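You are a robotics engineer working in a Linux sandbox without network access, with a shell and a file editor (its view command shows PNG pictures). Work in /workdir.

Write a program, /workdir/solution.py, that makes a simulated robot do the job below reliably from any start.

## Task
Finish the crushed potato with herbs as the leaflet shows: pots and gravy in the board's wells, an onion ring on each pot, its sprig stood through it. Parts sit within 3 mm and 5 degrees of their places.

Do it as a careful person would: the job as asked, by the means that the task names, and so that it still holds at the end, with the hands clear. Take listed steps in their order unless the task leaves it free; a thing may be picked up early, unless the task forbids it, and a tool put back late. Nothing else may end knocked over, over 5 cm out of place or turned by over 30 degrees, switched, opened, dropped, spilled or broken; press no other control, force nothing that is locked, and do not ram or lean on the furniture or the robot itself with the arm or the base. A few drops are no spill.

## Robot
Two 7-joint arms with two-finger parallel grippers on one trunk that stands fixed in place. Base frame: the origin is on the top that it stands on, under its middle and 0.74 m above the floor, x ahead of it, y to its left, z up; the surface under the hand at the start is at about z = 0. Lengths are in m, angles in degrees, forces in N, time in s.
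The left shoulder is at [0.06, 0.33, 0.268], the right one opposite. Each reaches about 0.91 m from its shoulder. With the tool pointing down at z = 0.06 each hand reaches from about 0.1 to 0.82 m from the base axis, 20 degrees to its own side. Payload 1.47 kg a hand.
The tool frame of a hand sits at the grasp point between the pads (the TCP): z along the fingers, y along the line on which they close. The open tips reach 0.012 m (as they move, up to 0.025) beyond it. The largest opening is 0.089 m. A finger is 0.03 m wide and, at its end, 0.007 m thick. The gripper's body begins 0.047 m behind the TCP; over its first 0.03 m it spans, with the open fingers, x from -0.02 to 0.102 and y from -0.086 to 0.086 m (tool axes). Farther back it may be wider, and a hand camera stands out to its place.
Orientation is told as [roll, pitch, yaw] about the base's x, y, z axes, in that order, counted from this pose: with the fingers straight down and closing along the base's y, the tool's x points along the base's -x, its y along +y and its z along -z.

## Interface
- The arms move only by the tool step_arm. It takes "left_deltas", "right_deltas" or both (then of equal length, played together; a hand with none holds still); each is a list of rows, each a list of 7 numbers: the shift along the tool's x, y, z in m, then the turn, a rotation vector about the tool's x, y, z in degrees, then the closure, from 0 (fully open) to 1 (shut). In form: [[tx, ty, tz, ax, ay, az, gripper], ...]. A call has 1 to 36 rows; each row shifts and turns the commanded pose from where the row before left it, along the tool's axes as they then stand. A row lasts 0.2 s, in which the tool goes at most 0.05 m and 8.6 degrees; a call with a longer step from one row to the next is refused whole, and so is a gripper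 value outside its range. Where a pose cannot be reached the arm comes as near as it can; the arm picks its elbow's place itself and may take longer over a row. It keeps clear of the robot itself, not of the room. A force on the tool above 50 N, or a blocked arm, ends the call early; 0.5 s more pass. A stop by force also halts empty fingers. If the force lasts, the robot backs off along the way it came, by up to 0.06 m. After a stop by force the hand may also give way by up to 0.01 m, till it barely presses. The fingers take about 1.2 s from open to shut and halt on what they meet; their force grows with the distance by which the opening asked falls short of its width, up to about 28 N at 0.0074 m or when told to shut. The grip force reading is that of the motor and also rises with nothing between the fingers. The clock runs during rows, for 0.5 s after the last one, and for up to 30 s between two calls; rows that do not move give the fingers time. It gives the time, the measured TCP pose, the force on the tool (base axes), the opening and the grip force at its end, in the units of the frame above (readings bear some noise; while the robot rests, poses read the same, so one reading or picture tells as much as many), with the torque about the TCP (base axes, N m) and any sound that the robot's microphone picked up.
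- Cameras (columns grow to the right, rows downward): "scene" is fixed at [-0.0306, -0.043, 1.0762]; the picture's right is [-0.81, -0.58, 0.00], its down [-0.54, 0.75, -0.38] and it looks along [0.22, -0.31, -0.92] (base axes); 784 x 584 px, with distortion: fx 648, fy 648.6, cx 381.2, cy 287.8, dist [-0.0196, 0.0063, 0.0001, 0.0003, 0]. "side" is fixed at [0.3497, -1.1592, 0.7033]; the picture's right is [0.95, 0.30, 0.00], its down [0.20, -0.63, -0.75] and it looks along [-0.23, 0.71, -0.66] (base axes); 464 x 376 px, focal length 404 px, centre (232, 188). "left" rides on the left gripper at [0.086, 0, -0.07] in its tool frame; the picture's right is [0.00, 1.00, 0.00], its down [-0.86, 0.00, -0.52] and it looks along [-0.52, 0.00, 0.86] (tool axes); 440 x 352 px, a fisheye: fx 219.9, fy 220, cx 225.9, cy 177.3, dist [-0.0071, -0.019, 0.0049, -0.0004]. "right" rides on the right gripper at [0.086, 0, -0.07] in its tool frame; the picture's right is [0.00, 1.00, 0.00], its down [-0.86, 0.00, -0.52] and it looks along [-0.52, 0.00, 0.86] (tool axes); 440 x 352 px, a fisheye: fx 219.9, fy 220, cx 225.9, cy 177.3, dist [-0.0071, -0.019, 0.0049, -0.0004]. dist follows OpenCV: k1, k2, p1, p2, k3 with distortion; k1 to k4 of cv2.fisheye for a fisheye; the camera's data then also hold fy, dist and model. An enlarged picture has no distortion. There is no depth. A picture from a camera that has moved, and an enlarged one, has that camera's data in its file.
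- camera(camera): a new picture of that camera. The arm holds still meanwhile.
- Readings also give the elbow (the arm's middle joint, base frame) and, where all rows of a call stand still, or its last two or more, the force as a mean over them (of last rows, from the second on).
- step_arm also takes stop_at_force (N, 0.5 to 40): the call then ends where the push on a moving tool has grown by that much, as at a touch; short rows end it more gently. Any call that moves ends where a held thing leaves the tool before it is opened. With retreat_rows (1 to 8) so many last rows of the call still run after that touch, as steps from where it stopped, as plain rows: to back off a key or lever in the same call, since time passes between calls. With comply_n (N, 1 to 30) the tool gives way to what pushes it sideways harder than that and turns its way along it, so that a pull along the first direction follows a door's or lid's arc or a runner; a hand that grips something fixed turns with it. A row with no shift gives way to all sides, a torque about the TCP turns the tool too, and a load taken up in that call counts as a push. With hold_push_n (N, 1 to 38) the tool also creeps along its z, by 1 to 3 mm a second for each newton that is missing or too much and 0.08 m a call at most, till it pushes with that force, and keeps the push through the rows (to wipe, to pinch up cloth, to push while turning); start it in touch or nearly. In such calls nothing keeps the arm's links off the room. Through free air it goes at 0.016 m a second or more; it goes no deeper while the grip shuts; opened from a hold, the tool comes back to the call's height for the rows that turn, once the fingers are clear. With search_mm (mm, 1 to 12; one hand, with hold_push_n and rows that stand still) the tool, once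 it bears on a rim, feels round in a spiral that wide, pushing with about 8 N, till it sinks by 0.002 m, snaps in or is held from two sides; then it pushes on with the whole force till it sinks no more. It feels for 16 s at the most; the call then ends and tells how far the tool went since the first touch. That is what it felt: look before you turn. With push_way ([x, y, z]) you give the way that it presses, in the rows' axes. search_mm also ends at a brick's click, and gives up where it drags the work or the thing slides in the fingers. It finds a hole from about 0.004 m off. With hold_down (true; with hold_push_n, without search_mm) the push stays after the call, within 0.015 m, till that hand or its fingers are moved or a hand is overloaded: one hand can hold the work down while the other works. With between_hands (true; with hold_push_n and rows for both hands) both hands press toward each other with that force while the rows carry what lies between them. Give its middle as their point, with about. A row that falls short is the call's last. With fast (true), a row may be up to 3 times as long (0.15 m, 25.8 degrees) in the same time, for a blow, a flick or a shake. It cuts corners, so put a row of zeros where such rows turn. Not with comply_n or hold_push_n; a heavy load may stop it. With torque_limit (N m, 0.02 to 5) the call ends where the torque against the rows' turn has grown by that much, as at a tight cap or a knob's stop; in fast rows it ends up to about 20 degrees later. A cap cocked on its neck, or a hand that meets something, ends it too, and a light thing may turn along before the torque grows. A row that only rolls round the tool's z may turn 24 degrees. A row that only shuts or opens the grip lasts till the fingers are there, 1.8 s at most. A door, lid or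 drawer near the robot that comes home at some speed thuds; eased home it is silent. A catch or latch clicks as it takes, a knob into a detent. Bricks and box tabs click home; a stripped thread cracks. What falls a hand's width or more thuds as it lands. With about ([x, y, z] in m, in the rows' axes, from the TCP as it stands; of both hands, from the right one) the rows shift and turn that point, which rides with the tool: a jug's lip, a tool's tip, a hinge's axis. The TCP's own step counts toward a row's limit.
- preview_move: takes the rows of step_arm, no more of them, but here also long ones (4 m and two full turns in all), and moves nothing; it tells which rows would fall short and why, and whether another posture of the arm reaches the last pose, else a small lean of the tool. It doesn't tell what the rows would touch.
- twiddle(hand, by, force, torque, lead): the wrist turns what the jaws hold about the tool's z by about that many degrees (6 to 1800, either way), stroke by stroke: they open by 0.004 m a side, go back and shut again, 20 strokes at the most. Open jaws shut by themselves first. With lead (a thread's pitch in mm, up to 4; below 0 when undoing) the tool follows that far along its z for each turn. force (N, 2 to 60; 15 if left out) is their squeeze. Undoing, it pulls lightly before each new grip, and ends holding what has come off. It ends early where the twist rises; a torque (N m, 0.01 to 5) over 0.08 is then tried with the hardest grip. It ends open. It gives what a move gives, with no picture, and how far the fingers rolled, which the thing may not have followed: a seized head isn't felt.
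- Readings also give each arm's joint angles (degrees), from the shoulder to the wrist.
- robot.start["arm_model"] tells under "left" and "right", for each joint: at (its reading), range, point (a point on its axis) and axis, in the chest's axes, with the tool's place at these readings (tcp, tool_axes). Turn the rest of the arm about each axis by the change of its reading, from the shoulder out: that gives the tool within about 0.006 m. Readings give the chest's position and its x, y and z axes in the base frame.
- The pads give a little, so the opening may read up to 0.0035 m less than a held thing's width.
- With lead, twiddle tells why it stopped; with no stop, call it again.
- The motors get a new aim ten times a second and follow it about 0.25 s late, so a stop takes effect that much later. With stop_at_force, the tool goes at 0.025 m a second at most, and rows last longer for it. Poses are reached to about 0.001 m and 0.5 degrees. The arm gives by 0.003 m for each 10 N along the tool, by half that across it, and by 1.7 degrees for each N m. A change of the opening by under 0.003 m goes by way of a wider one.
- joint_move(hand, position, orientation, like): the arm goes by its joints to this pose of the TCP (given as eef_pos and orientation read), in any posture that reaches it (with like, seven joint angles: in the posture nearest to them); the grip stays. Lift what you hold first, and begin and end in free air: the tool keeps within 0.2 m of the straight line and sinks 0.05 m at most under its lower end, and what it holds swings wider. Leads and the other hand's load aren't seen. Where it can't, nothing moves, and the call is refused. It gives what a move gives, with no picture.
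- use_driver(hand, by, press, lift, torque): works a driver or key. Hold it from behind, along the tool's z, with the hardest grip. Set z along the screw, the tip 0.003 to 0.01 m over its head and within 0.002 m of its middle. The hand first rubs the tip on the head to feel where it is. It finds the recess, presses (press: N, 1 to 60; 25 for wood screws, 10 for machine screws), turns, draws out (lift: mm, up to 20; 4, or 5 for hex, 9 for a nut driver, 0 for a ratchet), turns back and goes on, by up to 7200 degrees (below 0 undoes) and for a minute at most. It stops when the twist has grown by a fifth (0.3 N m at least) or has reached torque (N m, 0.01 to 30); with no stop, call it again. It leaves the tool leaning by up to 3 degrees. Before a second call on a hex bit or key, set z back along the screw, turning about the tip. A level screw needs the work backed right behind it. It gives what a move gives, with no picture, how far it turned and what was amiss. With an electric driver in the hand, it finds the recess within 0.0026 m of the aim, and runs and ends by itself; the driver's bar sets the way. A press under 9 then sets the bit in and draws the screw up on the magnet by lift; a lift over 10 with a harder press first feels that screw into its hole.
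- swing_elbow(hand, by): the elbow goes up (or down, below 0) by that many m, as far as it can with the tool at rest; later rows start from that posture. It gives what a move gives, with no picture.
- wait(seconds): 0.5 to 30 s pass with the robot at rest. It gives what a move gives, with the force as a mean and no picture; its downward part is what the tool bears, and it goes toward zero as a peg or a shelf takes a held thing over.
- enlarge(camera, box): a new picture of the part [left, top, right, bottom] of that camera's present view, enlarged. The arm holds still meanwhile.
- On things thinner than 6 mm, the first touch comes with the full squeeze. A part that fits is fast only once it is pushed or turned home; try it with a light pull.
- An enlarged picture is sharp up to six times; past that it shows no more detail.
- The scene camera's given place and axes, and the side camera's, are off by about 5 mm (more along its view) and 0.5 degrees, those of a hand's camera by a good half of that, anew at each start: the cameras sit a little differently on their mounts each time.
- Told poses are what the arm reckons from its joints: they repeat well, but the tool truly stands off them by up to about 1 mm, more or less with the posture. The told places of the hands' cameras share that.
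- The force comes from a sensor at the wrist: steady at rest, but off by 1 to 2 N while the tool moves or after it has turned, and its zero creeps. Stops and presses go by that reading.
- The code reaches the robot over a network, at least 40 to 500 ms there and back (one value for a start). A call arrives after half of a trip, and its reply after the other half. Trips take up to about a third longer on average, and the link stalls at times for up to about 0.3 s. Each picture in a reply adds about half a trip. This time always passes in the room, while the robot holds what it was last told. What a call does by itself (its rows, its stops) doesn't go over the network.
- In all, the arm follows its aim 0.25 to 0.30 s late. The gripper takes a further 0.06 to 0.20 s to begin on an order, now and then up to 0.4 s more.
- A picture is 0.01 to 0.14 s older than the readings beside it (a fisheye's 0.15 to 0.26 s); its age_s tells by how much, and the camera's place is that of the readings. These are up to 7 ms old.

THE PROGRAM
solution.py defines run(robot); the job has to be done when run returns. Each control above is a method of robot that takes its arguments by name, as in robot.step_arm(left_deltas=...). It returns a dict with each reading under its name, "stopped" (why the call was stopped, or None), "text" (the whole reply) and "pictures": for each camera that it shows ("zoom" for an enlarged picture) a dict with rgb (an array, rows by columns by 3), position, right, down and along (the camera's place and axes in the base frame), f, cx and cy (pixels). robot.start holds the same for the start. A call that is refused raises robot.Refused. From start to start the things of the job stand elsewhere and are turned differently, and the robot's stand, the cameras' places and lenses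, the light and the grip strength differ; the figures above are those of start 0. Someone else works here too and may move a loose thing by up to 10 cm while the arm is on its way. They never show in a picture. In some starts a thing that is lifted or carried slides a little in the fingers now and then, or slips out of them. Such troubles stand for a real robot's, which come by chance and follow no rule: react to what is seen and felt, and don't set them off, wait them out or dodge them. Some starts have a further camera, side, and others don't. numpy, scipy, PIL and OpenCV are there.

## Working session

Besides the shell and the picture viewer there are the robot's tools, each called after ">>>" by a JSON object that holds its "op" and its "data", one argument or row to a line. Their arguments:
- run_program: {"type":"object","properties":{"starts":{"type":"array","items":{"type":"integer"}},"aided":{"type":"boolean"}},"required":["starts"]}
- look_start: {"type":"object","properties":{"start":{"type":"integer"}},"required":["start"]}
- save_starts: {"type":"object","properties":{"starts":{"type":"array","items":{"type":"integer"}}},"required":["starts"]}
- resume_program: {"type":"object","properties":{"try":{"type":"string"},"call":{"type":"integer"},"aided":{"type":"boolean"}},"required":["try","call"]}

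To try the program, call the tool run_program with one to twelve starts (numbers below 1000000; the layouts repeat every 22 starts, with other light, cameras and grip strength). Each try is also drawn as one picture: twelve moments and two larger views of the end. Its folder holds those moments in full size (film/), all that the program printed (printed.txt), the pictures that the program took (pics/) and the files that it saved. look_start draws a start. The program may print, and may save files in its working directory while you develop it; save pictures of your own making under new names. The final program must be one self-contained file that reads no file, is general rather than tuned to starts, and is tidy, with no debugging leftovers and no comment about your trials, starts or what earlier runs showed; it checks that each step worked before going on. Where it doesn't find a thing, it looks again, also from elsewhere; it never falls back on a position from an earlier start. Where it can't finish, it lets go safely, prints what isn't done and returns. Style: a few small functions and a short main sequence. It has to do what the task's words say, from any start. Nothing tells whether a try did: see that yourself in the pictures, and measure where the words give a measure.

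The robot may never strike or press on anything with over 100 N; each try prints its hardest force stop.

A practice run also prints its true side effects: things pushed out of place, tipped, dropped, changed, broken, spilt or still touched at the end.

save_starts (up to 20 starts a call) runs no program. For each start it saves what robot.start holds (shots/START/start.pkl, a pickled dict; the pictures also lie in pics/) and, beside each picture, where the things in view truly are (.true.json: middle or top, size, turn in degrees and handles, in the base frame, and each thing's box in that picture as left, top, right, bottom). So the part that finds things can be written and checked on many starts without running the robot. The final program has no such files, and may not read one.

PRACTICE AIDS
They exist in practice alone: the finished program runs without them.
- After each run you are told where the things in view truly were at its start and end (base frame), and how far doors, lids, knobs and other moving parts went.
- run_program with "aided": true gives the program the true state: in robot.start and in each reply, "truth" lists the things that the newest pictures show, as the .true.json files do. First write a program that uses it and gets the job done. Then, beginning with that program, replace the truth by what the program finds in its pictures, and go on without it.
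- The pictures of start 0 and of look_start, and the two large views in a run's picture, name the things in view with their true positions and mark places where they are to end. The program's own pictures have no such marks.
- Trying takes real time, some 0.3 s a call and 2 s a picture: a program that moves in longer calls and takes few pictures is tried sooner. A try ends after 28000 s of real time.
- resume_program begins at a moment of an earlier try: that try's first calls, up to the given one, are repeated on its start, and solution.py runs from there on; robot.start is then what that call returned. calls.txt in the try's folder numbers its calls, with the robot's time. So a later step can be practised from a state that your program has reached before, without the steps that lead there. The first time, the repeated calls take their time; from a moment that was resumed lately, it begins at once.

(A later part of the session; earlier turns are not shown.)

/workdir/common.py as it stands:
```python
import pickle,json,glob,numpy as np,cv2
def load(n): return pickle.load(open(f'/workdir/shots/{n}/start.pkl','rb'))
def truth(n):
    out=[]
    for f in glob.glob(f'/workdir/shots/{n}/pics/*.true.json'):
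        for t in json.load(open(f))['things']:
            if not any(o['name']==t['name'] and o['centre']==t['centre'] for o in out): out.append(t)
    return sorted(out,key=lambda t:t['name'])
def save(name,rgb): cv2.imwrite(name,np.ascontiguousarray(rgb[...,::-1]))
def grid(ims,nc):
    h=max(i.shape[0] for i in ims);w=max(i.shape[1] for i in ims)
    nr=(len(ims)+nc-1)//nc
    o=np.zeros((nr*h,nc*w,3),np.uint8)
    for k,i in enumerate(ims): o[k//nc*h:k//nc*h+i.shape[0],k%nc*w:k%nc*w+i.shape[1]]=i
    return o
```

View /workdir/v/sc0.png

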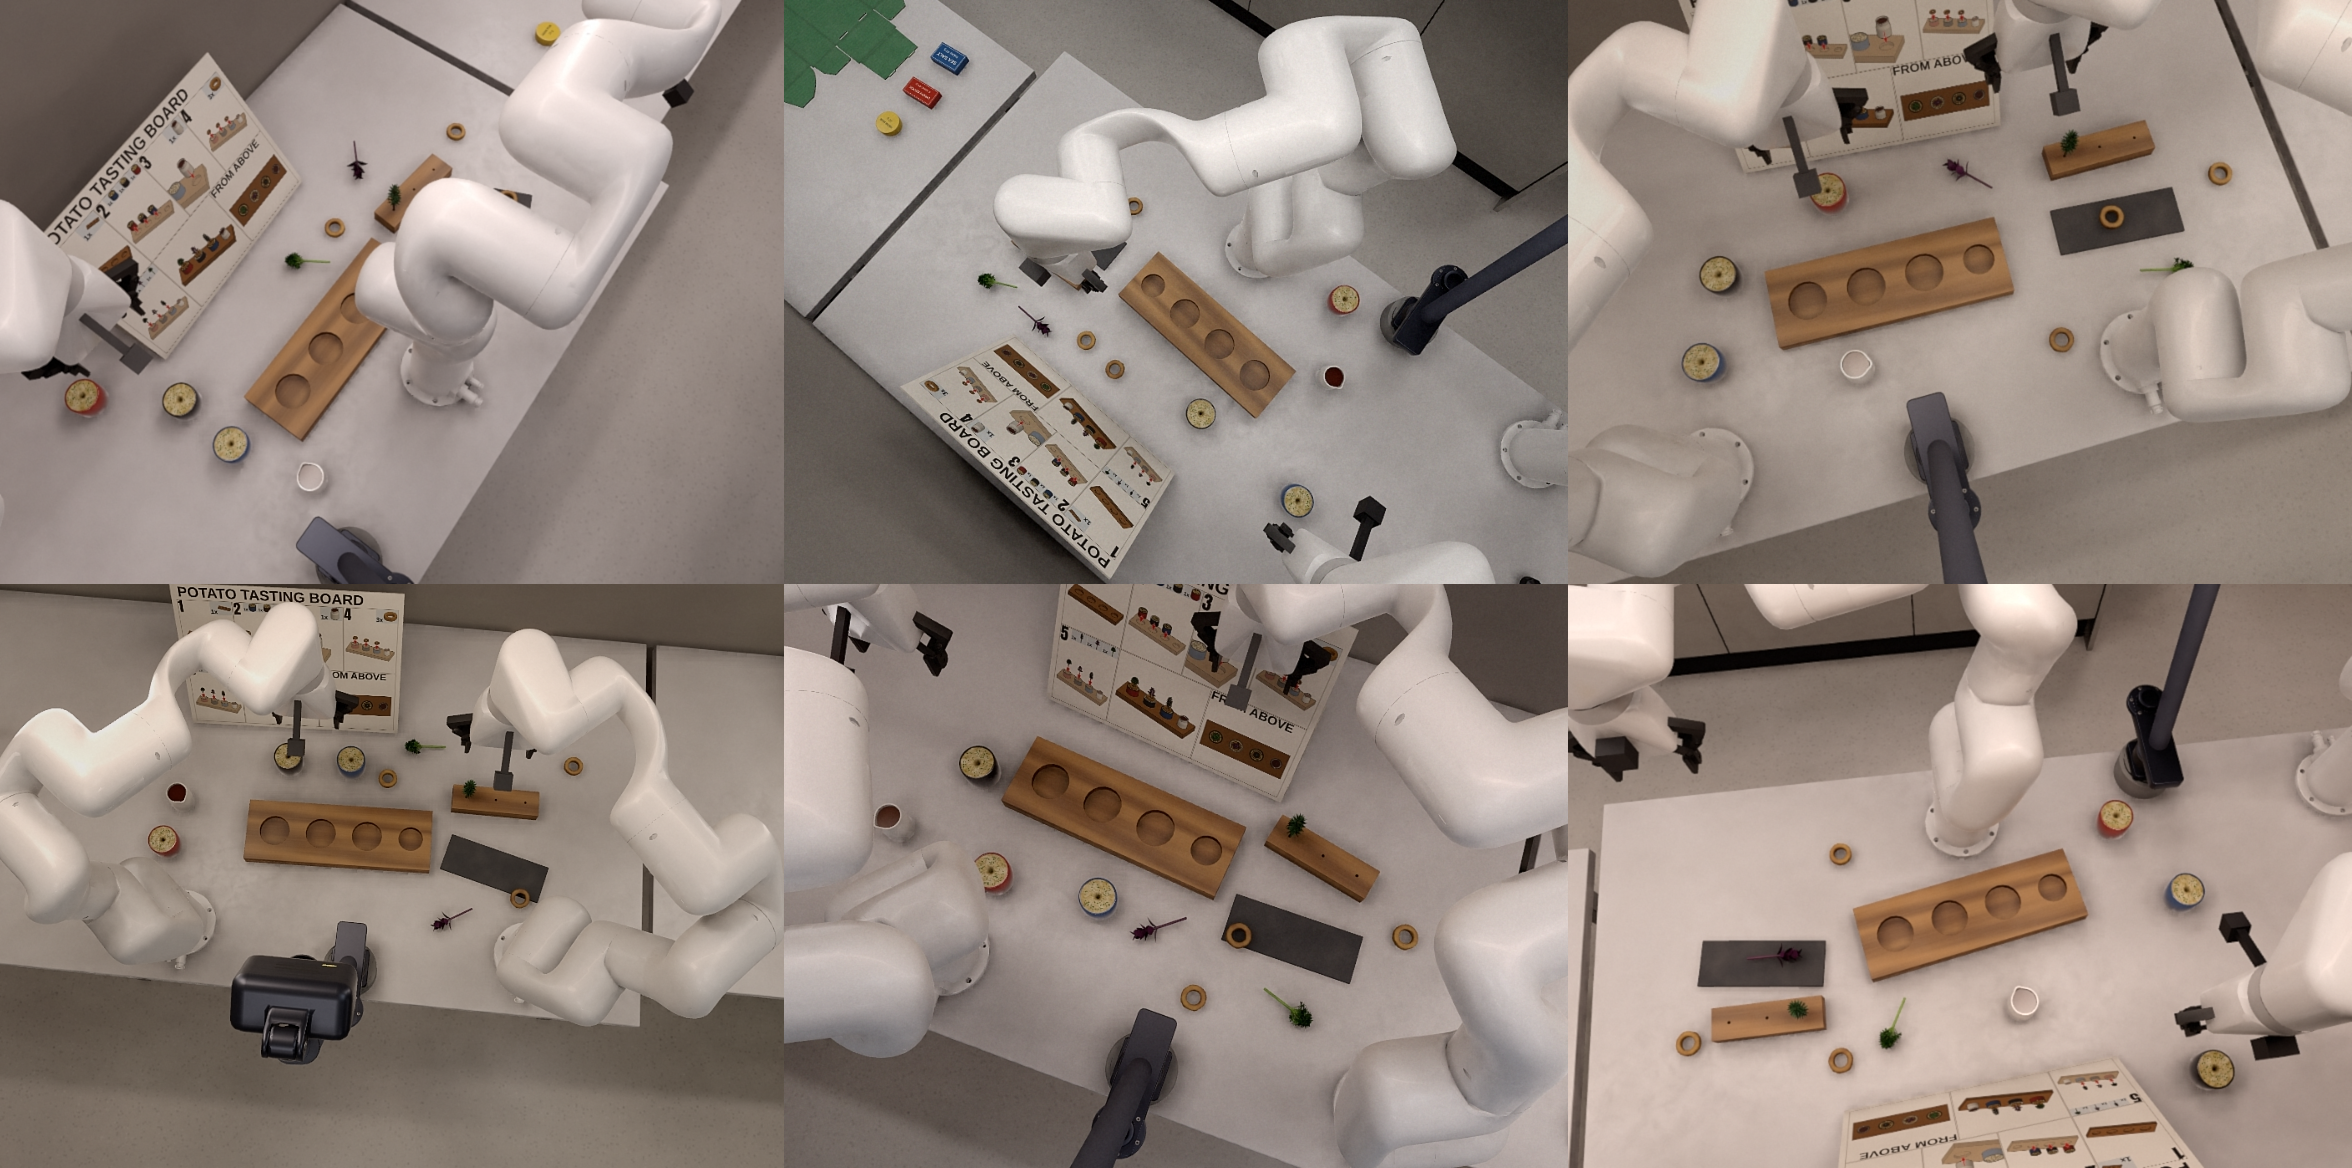

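```bash
cd /workdir; cat > solution.py <<'E'
import numpy as np, pickle
def run(robot):
    log=[]
    s=robot.start
    for h,sg in (('left',1),('right',-1)):
        try:
            r=robot.joint_move(hand=h,position=[0.05,sg*0.72,0.36],orientation=[0,0,sg*60])
            print(r['text'])
        except robot.Refused as e: print('refused',e)
    r=robot.camera(camera='scene'); log.append(('scene',r))
    print(r['text']); print(r.keys())
    for t in r['truth']:
        if t['name'] in ('leaflet',):
            b=t['box']
            z=robot.enlarge(camera='scene',box=b); log.append((t['name'],z))
            print(z['text'], {k:v for k,v in z['pictures']['zoom'].items() if k!='rgb'}, z['pictures']['zoom']['rgb'].shape)
    pickle.dump(log,open('log.pkl','wb'))
E
```

```text
(no output)
```

>>> {"op": "run_program", "data": {
  "starts": [0,3],
  "aided": true
}}

```text
start 0: the program ran to its end; ended at 5 s after 3 calls; force stops 0; side effects: none; picture: runs/003_start0/film.png
truly, at the start (base frame, m): tasting board middle [0.232, -0.28, 0.015], turned -90.0 degrees; red potato pot middle [0.503, 0.053, 0.023], turned -98.0 degrees; onion ring middle [0.135, -0.681, 0.012], turned -45.0 degrees; parsley sprig middle [0.362, -0.359, 0.017], turned 123.0 degrees; black potato pot middle [0.369, -0.035, 0.023], turned -87.0 degrees; onion ring middle [0.3, -0.757, 0.006], turned -36.0 degrees; purple basil sprig middle [0.418, -0.584, 0.016], turned -137.0 degrees; blue potato pot middle [0.256, -0.029, 0.023], turned -78.0 degrees; onion ring middle [0.366, -0.445, 0.006], turned -33.0 degrees; rosemary sprig middle [0.293, -0.531, 0.058], turned -96.0 degrees; gravy pourer middle [0.12, -0.063, 0.03], turned 67.0 degrees; garnish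 slate middle [0.096, -0.615, 0.003], turned -66.0 degrees; leaflet middle [0.561, -0.276, 0.133], turned -86.0 degrees; herb stand middle [0.286, -0.588, 0.014], turned -96.0 degrees
truly, at the end (base frame, m): tasting board middle [0.232, -0.28, 0.015], turned -90.0 degrees; red potato pot middle [0.503, 0.053, 0.023], turned -98.0 degrees; onion ring middle [0.135, -0.681, 0.012], turned -45.0 degrees; parsley sprig middle [0.362, -0.359, 0.017], turned 123.0 degrees; black potato pot middle [0.369, -0.035, 0.023], turned -87.0 degrees; onion ring middle [0.3, -0.757, 0.006], turned -36.0 degrees; purple basil sprig middle [0.418, -0.584, 0.016], turned -137.0 degrees; blue potato pot middle [0.256, -0.029, 0.023], turned -78.0 degrees; onion ring middle [0.366, -0.445, 0.006], turned -33.0 degrees; rosemary sprig middle [0.293, -0.531, 0.058], turned -96.0 degrees; gravy pourer middle [0.12, -0.063, 0.03], turned 67.0 degrees; garnish slate middle [0.096, -0.615, 0.003], turned -66.0 degrees; steel cross middle [0.224, 0.625, 0.009], turned -82.0 degrees; herb stand middle [0.286, -0.588, 0.014], turned -96.0 degrees
clock: 3.4
left_eef_pos: [0.0501, 0.7205, 0.3602]
left_orientation: [0.1, 0.1, 60.0]
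left_wrist_force: [0.3, 0.3, 0.1]
left_ft_torque: [-0.05, 0.03, -0.06]
left_grip_width: 0.0888
left_grip_force: 0.1
left_joint angles: [8.7, -60.6, -53.3, 107.5, -48.3, 110.6, -166.0]
left_elbow: [-0.171, 0.408, 0.4388]
right_eef_pos: [0.0683, -0.7305, 0.3029]
right_orientation: [0.0, 0.0, 0.0]
right_wrist_force: [0.0, 0.0, 0.2]
right_ft_torque: [0.0, 0.02, -0.01]
right_grip_width: 0.0888
right_grip_force: 0.1
right_joint angles: [-79.7, -15.4, -8.0, 120.4, -2.2, 74.8, 93.1]
right_elbow: [0.0481, -0.304, 0.564]
chest position: [-0.0, 0.0, 0.2683]
chest axes: [[1.0, 0.0, 0.0], [0.0, 1.0, 0.0], [0.0, 0.0, 1.0]]
clock: 5.3
left_eef_pos: [0.05, 0.7205, 0.3602]
left_orientation: [0.1, 0.1, 60.1]
left_wrist_force: [0.1, 0.4, 0.3]
left_ft_torque: [-0.06, 0.0, -0.06]
left_grip_width: 0.0888
left_grip_force: 0.2
left_joint angles: [8.7, -60.6, -53.3, 107.5, -48.3, 110.6, -166.0]
left_elbow: [-0.171, 0.408, 0.4388]
right_eef_pos: [0.0496, -0.7202, 0.3604]
right_orientation: [0.2, 0.1, -60.3]
right_wrist_force: [0.9, 0.4, -0.9]
right_ft_torque: [-0.05, 0.13, 0.0]
right_grip_width: 0.0888
right_grip_force: 0.0
right_joint angles: [-86.6, -16.6, -4.1, 112.2, -1.1, 84.6, 149.8]
right_elbow: [0.054, -0.297, 0.564]
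chest position: [-0.0, 0.0, 0.2683]
chest axes: [[1.0, 0.0, 0.0], [0.0, 1.0, 0.0], [0.0, 0.0, 1.0]]
taken
dict_keys(['stopped', 'text', 'taken', 'truth', 'pictures'])

start 3: the program ran to its end; ended at 5 s after 3 calls; force stops 0; side effects: none; picture: runs/003_start3/film.png
truly, at the start (base frame, m): tasting board middle [0.257, 0.05, 0.015], turned -88.0 degrees; red potato pot middle [0.21, 0.385, 0.023], turned 19.0 degrees; onion ring middle [0.168, -0.311, 0.011], turned -63.0 degrees; parsley sprig middle [0.461, -0.103, 0.017], turned -176.0 degrees; black potato pot middle [0.403, 0.166, 0.023], turned -97.0 degrees; onion ring middle [0.389, -0.033, 0.006], turned 86.0 degrees; purple basil sprig middle [0.116, -0.183, 0.016], turned -149.0 degrees; blue potato pot middle [0.408, 0.041, 0.023], turned 63.0 degrees; onion ring middle [0.451, -0.404, 0.006], turned 166.0 degrees; rosemary sprig middle [0.358, -0.193, 0.058], turned -90.0 degrees; gravy pourer middle [0.302, 0.368, 0.03], turned -47.0 degrees; leaflet middle [0.577, 0.17, 0.133], turned -88.0 degrees; herb stand middle [0.357, -0.25, 0.014], turned -90.0 degrees; garnish slate middle [0.225, -0.258, 0.003], turned -105.0 degrees
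truly, at the end (base frame, m): tasting board middle [0.257, 0.05, 0.015], turned -88.0 degrees; red potato pot middle [0.21, 0.385, 0.023], turned 19.0 degrees; onion ring middle [0.168, -0.311, 0.011], turned -63.0 degrees; parsley sprig middle [0.461, -0.103, 0.017], turned -176.0 degrees; black potato pot middle [0.403, 0.166, 0.023], turned -97.0 degrees; onion ring middle [0.389, -0.033, 0.006], turned 86.0 degrees; purple basil sprig middle [0.116, -0.183, 0.016], turned -149.0 degrees; blue potato pot middle [0.408, 0.041, 0.023], turned 63.0 degrees; onion ring middle [0.451, -0.404, 0.006], turned 166.0 degrees; rosemary sprig middle [0.358, -0.193, 0.058], turned -90.0 degrees; gravy pourer middle [0.302, 0.368, 0.03], turned -47.0 degrees; sea salt box middle [0.127, -0.735, 0.009], turned -84.0 degrees; gravy stock box middle [0.227, -0.725, 0.009], turned -84.0 degrees; herb rub tin middle [0.327, -0.73, 0.009], turned -90.0 degrees
clock: 2.0
left_eef_pos: [0.0487, 0.7204, 0.3593]
left_orientation: [0.0, -0.2, 60.0]
left_wrist_force: [-0.3, 0.4, 0.0]
left_ft_torque: [-0.04, -0.05, 0.0]
left_grip_width: 0.0887
left_grip_force: 0.1
left_joint angles: [8.0, -60.6, -53.3, 107.9, -48.1, 110.0, -166.4]
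left_elbow: [-0.1719, 0.4049, 0.4392]
right_eef_pos: [0.3301, -0.2106, 0.3553]
right_orientation: [0.0, 0.1, 0.0]
right_wrist_force: [-0.3, 0.0, 0.0]
right_ft_torque: [-0.01, -0.04, 0.0]
right_grip_width: 0.0887
right_grip_force: 0.2
right_joint angles: [59.6, -39.7, -23.4, 126.8, -14.7, 90.5, -138.9]
right_elbow: [0.0019, -0.4698, 0.5238]
chest position: [-0.0, -0.0, 0.2681]
chest axes: [[1.0, 0.0004, 0.0], [-0.0004, 1.0, 0.0], [0.0, 0.0, 1.0]]
clock: 4.8
left_eef_pos: [0.0505, 0.7202, 0.36]
left_orientation: [0.2, -0.2, 59.9]
left_wrist_force: [-0.2, 0.3, 0.1]
left_ft_torque: [-0.04, -0.03, 0.0]
left_grip_width: 0.0887
left_grip_force: 0.1
left_joint angles: [8.1, -60.4, -53.2, 107.9, -48.1, 110.0, -166.3]
left_elbow: [-0.171, 0.405, 0.4399]
right_eef_pos: [0.0512, -0.7196, 0.3596]
right_orientation: [-0.1, -0.2, -60.0]
right_wrist_force: [-3.0, -2.1, -1.9]
right_ft_torque: [0.34, -0.43, 0.02]
right_grip_width: 0.0887
right_grip_force: 0.0
right_joint angles: [8.1, -60.4, -53.2, 108.0, -48.0, 109.9, -166.1]
right_elbow: [-0.1709, -0.4049, 0.44]
chest position: [0.0001, -0.0, 0.2681]
chest axes: [[1.0, 0.0, 0.0], [0.0, 1.0, 0.0], [0.0, 0.0, 1.0]]
taken
dict_keys(['stopped', 'text', 'taken', 'truth', 'pictures'])
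```

```bash
cd /workdir; ls -R runs/003_start0; cat runs/003_start0/calls.txt; python3 -c "
import pickle
l=pickle.load(open('runs/003_start0/log.pkl','rb'))
print([t['name'] for t in l[0][1]['truth']])"
```

```text
runs/003_start0:
calls.txt
film
film.png
log.pkl
pics
printed.txt
solution.py

runs/003_start0/film:
00_0s.png
01_0s.png
02_5s.png
03_5s.png
04_5s.png
05_5s.png
06_5s.png
07_5s.png
08_5s.png
09_5s.png
10_5s.png
11_5s.png

runs/003_start0/pics:
000_left.json
000_left.png
000_right.json
000_right.png
000_scene.json
000_scene.png
000_side.json
000_side.png
004_scene.json
004_scene.png
1 3.4 s joint_move
2 5.3 s joint_move
3 5.4 s camera
['tasting board', 'red potato pot', 'onion ring', 'parsley sprig', 'black potato pot', 'onion ring', 'purple basil sprig', 'blue potato pot', 'onion ring', 'rosemary sprig', 'gravy pourer', 'garnish slate', 'steel cross', 'herb stand']
```

View /workdir/runs/003_start0/film.png

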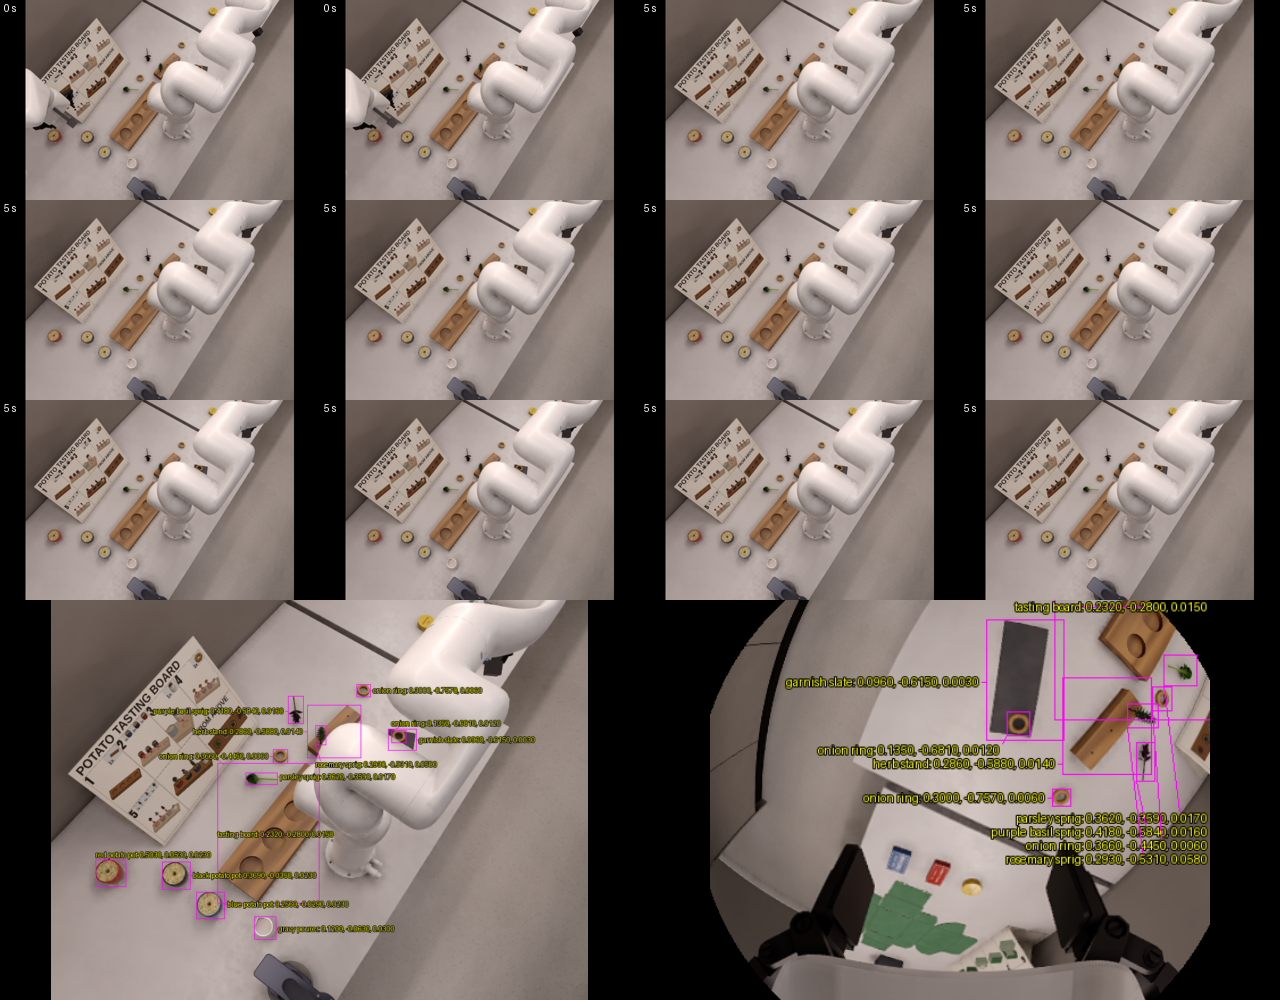

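```bash
cd /workdir; cat > solution.py <<'E'
import numpy as np, pickle
def proj(p,X):
    d=np.array(X)-p['position']; return np.array([d@p['right'],d@p['down']])/(d@p['along'])*p['f']+[p['cx'],p['cy']]
def run(robot):
    log=[]
    s=robot.start
    for h,sg in (('left',1),('right',-1)):
        try:
            r=robot.joint_move(hand=h,position=[0.05,sg*0.72,0.36],orientation=[0,0,sg*60])
        except robot.Refused as e: print('refused',e)
    r=robot.camera(camera='scene'); log.append(('scene',r))
    p=r['pictures']['scene']
    for t in s['truth']:
        u=proj(p,t['centre']); w=170 if t['name']=='leaflet' else 45
        if t['name'] in ('leaflet','gravy pourer','parsley sprig','purple basil sprig','rosemary sprig','red potato pot'):
            b=[int(max(0,u[0]-w)),int(max(0,u[1]-w)),int(min(784,u[0]+w)),int(min(584,u[1]+w))]
            z=robot.enlarge(camera='scene',box=b); log.append((t['name'],z))
            if w>100: print(b,z['text'], {k:v for k,v in z['pictures']['zoom'].items() if k!='rgb'}, z['pictures']['zoom']['rgb'].shape)
            if w>100:
              for du in (-1,1):
                for dv in (-1,1):
                  c=u+[du*65,dv*65];w=80
                  b=[int(max(0,c[0]-w)),int(max(0,c[1]-w)),int(min(784,c[0]+w)),int(min(584,c[1]+w))]
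                  try: log.append(('lq',robot.enlarge(camera='scene',box=b)))
                  except robot.Refused as e: print(e)
    pickle.dump(log,open('log.pkl','wb'))
E
```

```text
(no output)
```

>>> {"op": "run_program", "data": {
  "starts": [0],
  "aided": true
}}

```text
start 0: the program ran to its end; ended at 6 s after 13 calls; force stops 0; side effects: none; picture: runs/004_start0/film.png
truly, at the start (base frame, m): tasting board middle [0.232, -0.28, 0.015], turned -90.0 degrees; red potato pot middle [0.503, 0.053, 0.023], turned -98.0 degrees; onion ring middle [0.135, -0.681, 0.012], turned -45.0 degrees; parsley sprig middle [0.362, -0.359, 0.017], turned 123.0 degrees; black potato pot middle [0.369, -0.035, 0.023], turned -87.0 degrees; onion ring middle [0.3, -0.757, 0.006], turned -36.0 degrees; purple basil sprig middle [0.418, -0.584, 0.016], turned -137.0 degrees; blue potato pot middle [0.256, -0.029, 0.023], turned -78.0 degrees; onion ring middle [0.366, -0.445, 0.006], turned -33.0 degrees; rosemary sprig middle [0.293, -0.531, 0.058], turned -96.0 degrees; gravy pourer middle [0.12, -0.063, 0.03], turned 67.0 degrees; garnish slate middle [0.096, -0.615, 0.003], turned -66.0 degrees; leaflet middle [0.561, -0.276, 0.133], turned -86.0 degrees; herb stand middle [0.286, -0.588, 0.014], turned -96.0 degrees
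truly, at the end (base frame, m): tasting board middle [0.232, -0.28, 0.015], turned -90.0 degrees; red potato pot middle [0.503, 0.053, 0.023], turned -98.0 degrees; onion ring middle [0.135, -0.681, 0.012], turned -45.0 degrees; parsley sprig middle [0.362, -0.359, 0.017], turned 123.0 degrees; black potato pot middle [0.369, -0.035, 0.023], turned -87.0 degrees; onion ring middle [0.3, -0.757, 0.006], turned -36.0 degrees; purple basil sprig middle [0.418, -0.584, 0.016], turned -137.0 degrees; blue potato pot middle [0.256, -0.029, 0.023], turned -78.0 degrees; onion ring middle [0.366, -0.445, 0.006], turned -33.0 degrees; rosemary sprig middle [0.293, -0.531, 0.058], turned -96.0 degrees; gravy pourer middle [0.12, -0.063, 0.03], turned 67.0 degrees; garnish slate middle [0.096, -0.615, 0.003], turned -66.0 degrees; steel cross middle [0.224, 0.625, 0.009], turned -82.0 degrees; herb stand middle [0.286, -0.588, 0.014], turned -96.0 degrees
[2, 38, 342, 378] 1.71 times; it has an f, cx and cy of its own {'position': array([-0.0306, -0.043 ,  1.0762]), 'right': array([-0.8142, -0.5807,  0.    ]), 'down': array([-0.5366,  0.7524, -0.3821]), 'along': array([ 0.2219, -0.3111, -0.9241]), 'f': 1106.6, 'cx': 697.6, 'cy': 429.8, 'age_s': 0.099} (585, 784, 3)
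```

```bash
cd /workdir; python3 -c "
from common import *
l=pickle.load(open('runs/004_start0/log.pkl','rb'))
print([a for a,b in l])
# rectify leaflet: plane
yaw=np.radians(-86); ex=np.array([np.cos(yaw),np.sin(yaw),0]); ey=np.array([-np.sin(yaw),np.cos(yaw),0])
c=np.array([0.561,-0.276,0.133]); up=ey*0.15+np.array([0,0,0.26]); up/=np.linalg.norm(up)
U,V=np.meshgrid(np.linspace(-.24,.24,1600),np.linspace(.19,-.19,1267))
X=c-ey*0.018+U[...,None]*ex+V[...,None]*up
out=np.zeros(X.shape,np.uint8)
for a,b in l:
    if a in('leaflet','lq'):
        p=b['pictures']['zoom']; d=X-p['position']; z=d@p['along']
        u=(d@p['right']/z*p['f']+p['cx']).astype('f4'); v=(d@p['down']/z*p['f']+p['cy']).astype('f4')
        im=cv2.remap(p['rgb'],u,v,cv2.INTER_CUBIC); m=(u>2)&(v>2)&(u<781)&(v<581)
        out[m]=im[m]
save('v/leaf0.png',out)
save('v/parts0.png',grid([b['pictures']['zoom']['rgb'][80:500,180:600] for a,b in l if a not in ('scene','leaflet','lq')],3))
"
```

```text
['scene', 'red potato pot', 'parsley sprig', 'purple basil sprig', 'rosemary sprig', 'gravy pourer', 'leaflet', 'lq', 'lq', 'lq', 'lq']
```

View /workdir/v/leaf0.png

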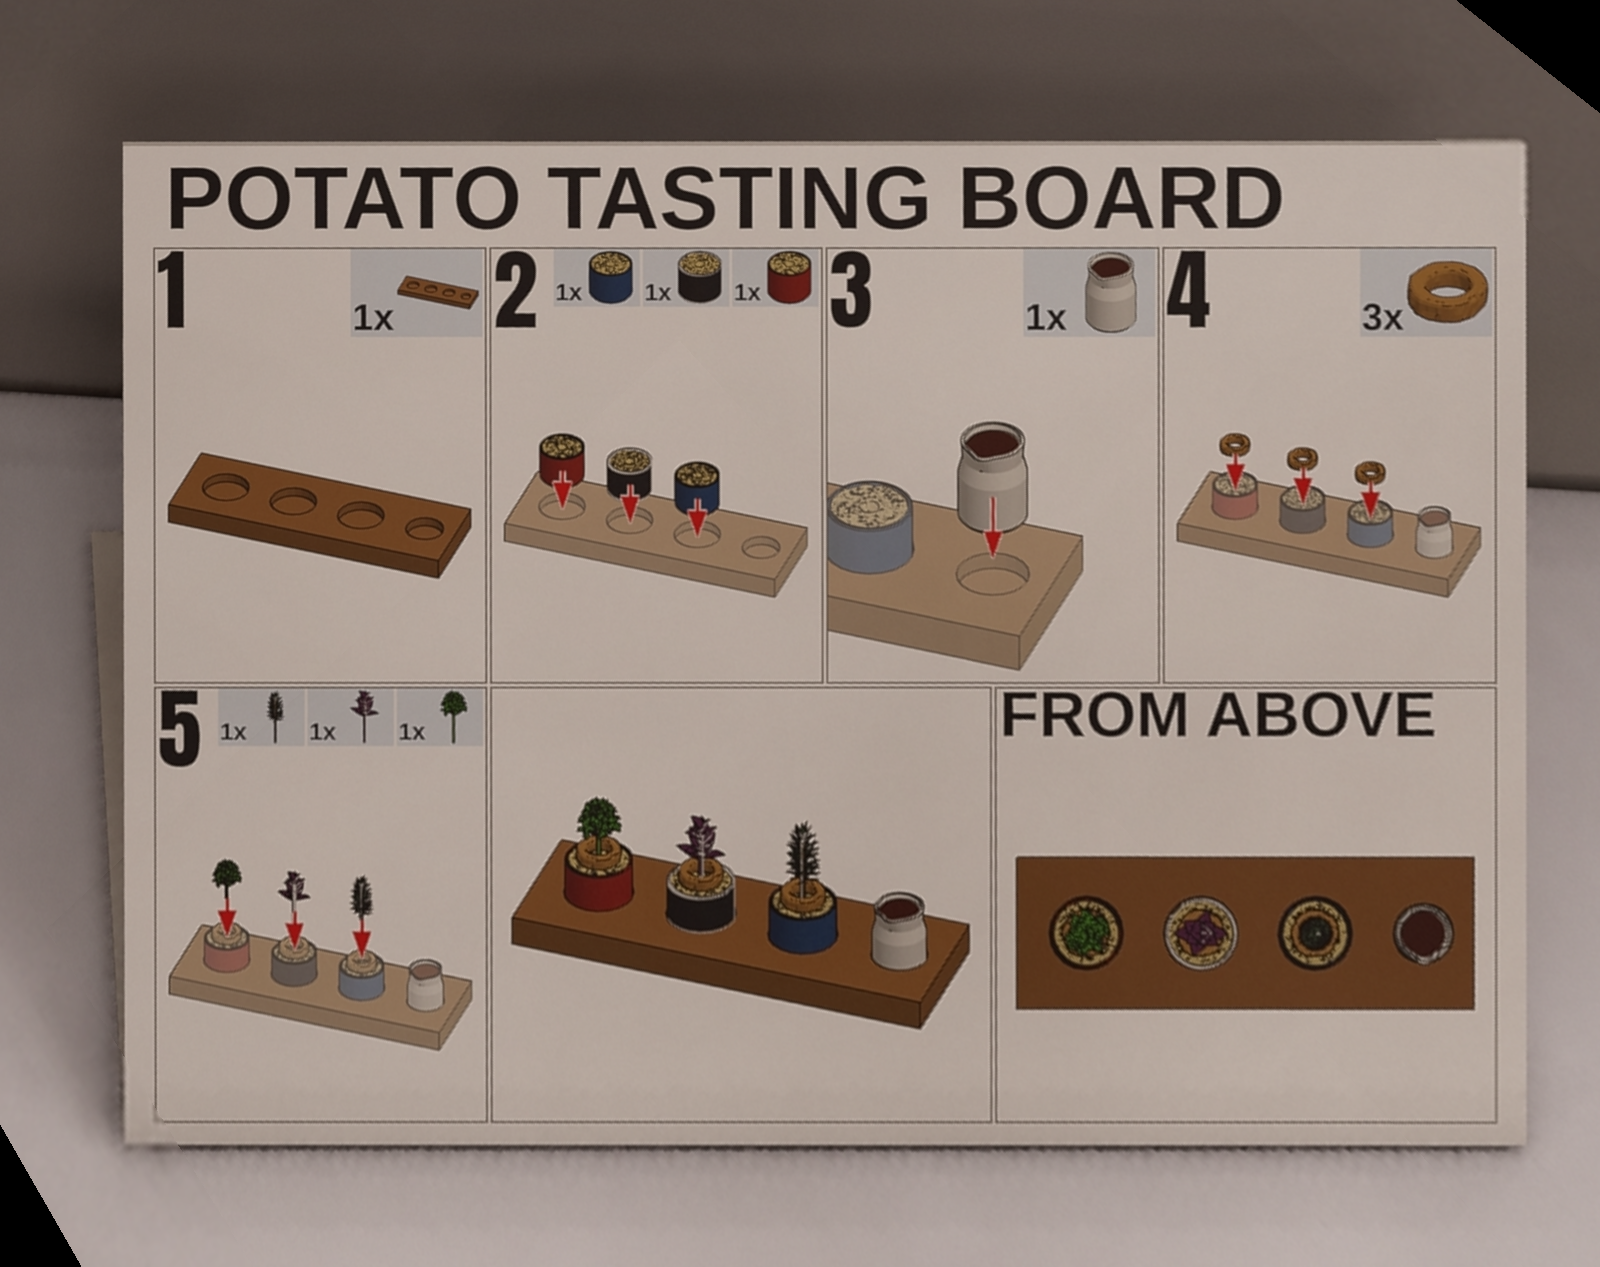

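View /workdir/v/parts0.png

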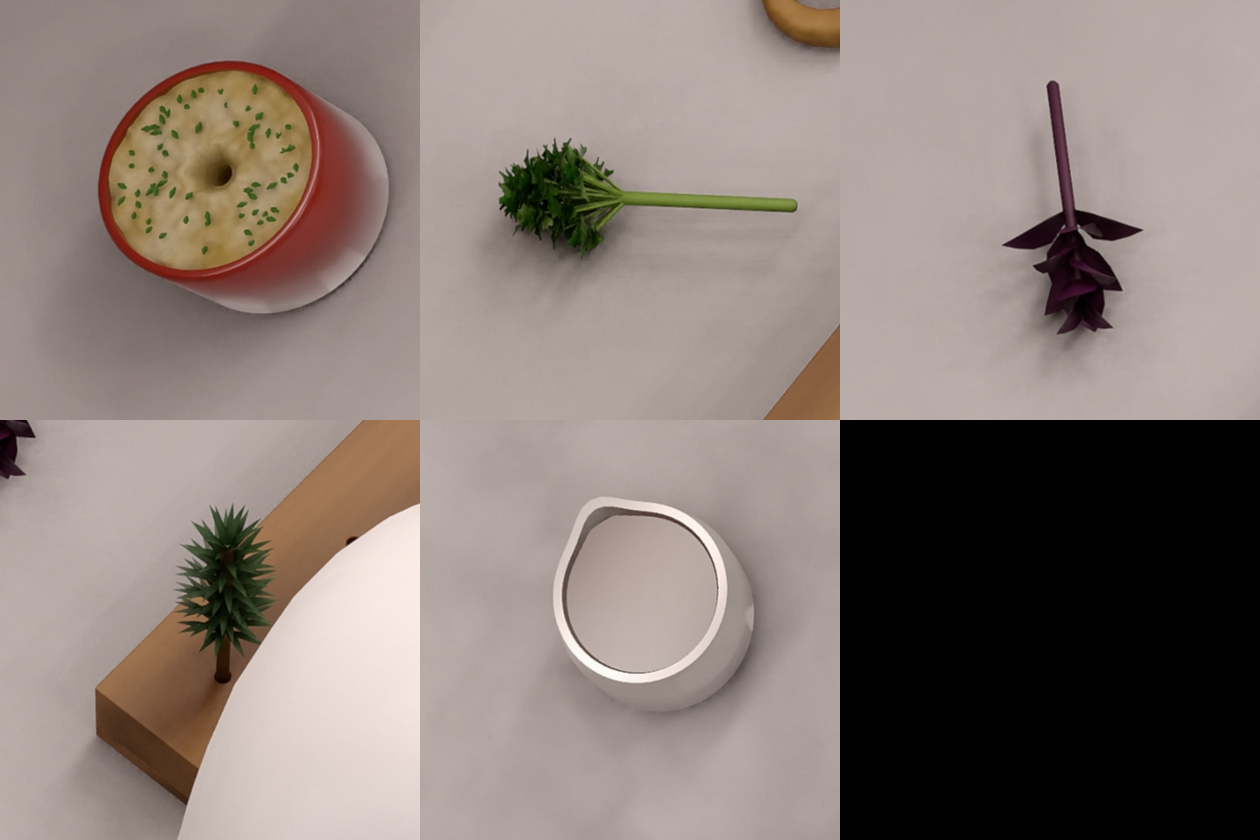

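```bash
cd /workdir; cat >> common.py <<'E'
def project(p,X):
    d=np.asarray(X,float)-p['position']; x=d@p['right'];y=d@p['down'];z=d@p['along']
    k=p.get('dist'); m=p.get('model')
    if m=='fisheye':
        r=np.hypot(x,y)+1e-12; t=np.arctan2(r,z); t2=t*t
        s=t*(1+t2*(k[0]+t2*(k[1]+t2*(k[2]+t2*k[3]))))/r; a=x*s;b=y*s
    else:
        a=x/z;b=y/z
        if m:
            r2=a*a+b*b; s=1+r2*(k[0]+r2*(k[1]+r2*k[4]))
            a,b=a*s+2*k[2]*a*b+k[3]*(r2+2*a*a), b*s+k[2]*(r2+2*b*b)+2*k[3]*a*b
    return np.stack([a*p['f']+p['cx'],b*p.get('fy',p['f'])+p['cy']],-1)
def sample(p,X,i=cv2.INTER_CUBIC):
    uv=project(p,X).astype('f4'); return cv2.remap(p['rgb'],uv[...,0],uv[...,1],i)
E
python3 -c "
from common import *
ims=[]
for n in range(40):
  s=load(n)
  t=[t for t in truth(n) if t['name']=='leaflet']
  if not t: print(n,'none'); continue
  t=t[0]
  yaw=np.radians(t['yaw']); ex=np.array([np.cos(yaw),np.sin(yaw),0]); ey=np.array([-np.sin(yaw),np.cos(yaw),0])
  c=np.array(t['centre']); up=ey*0.15+np.array([0,0,0.26]); up/=np.linalg.norm(up)
  U,V=np.meshgrid(np.linspace(-.21,.21,360),np.linspace(-.03,-.15,103))
  X=c-ey*0.018+U[...,None]*ex+V[...,None]*up
  im=np.vstack([sample(s['pictures'][k],X) for k in ('scene','left')]); cv2.putText(im,str(n),(0,20),0,.7,(255,255,0),2); ims.append(im)
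save('v/leafs.png',grid(ims[:30],5))
a=cv2.imread('v/leaf0.png'); cv2.imwrite('v/spout.png',np.hstack([cv2.resize(a[870:1000,1260:1480],None,fx=4,fy=4,interpolation=cv2.INTER_CUBIC),cv2.resize(a[410:540,930:1060],None,fx=4,fy=4,interpolation=cv2.INTER_CUBIC)]))
"
```

```text
(no output)
```

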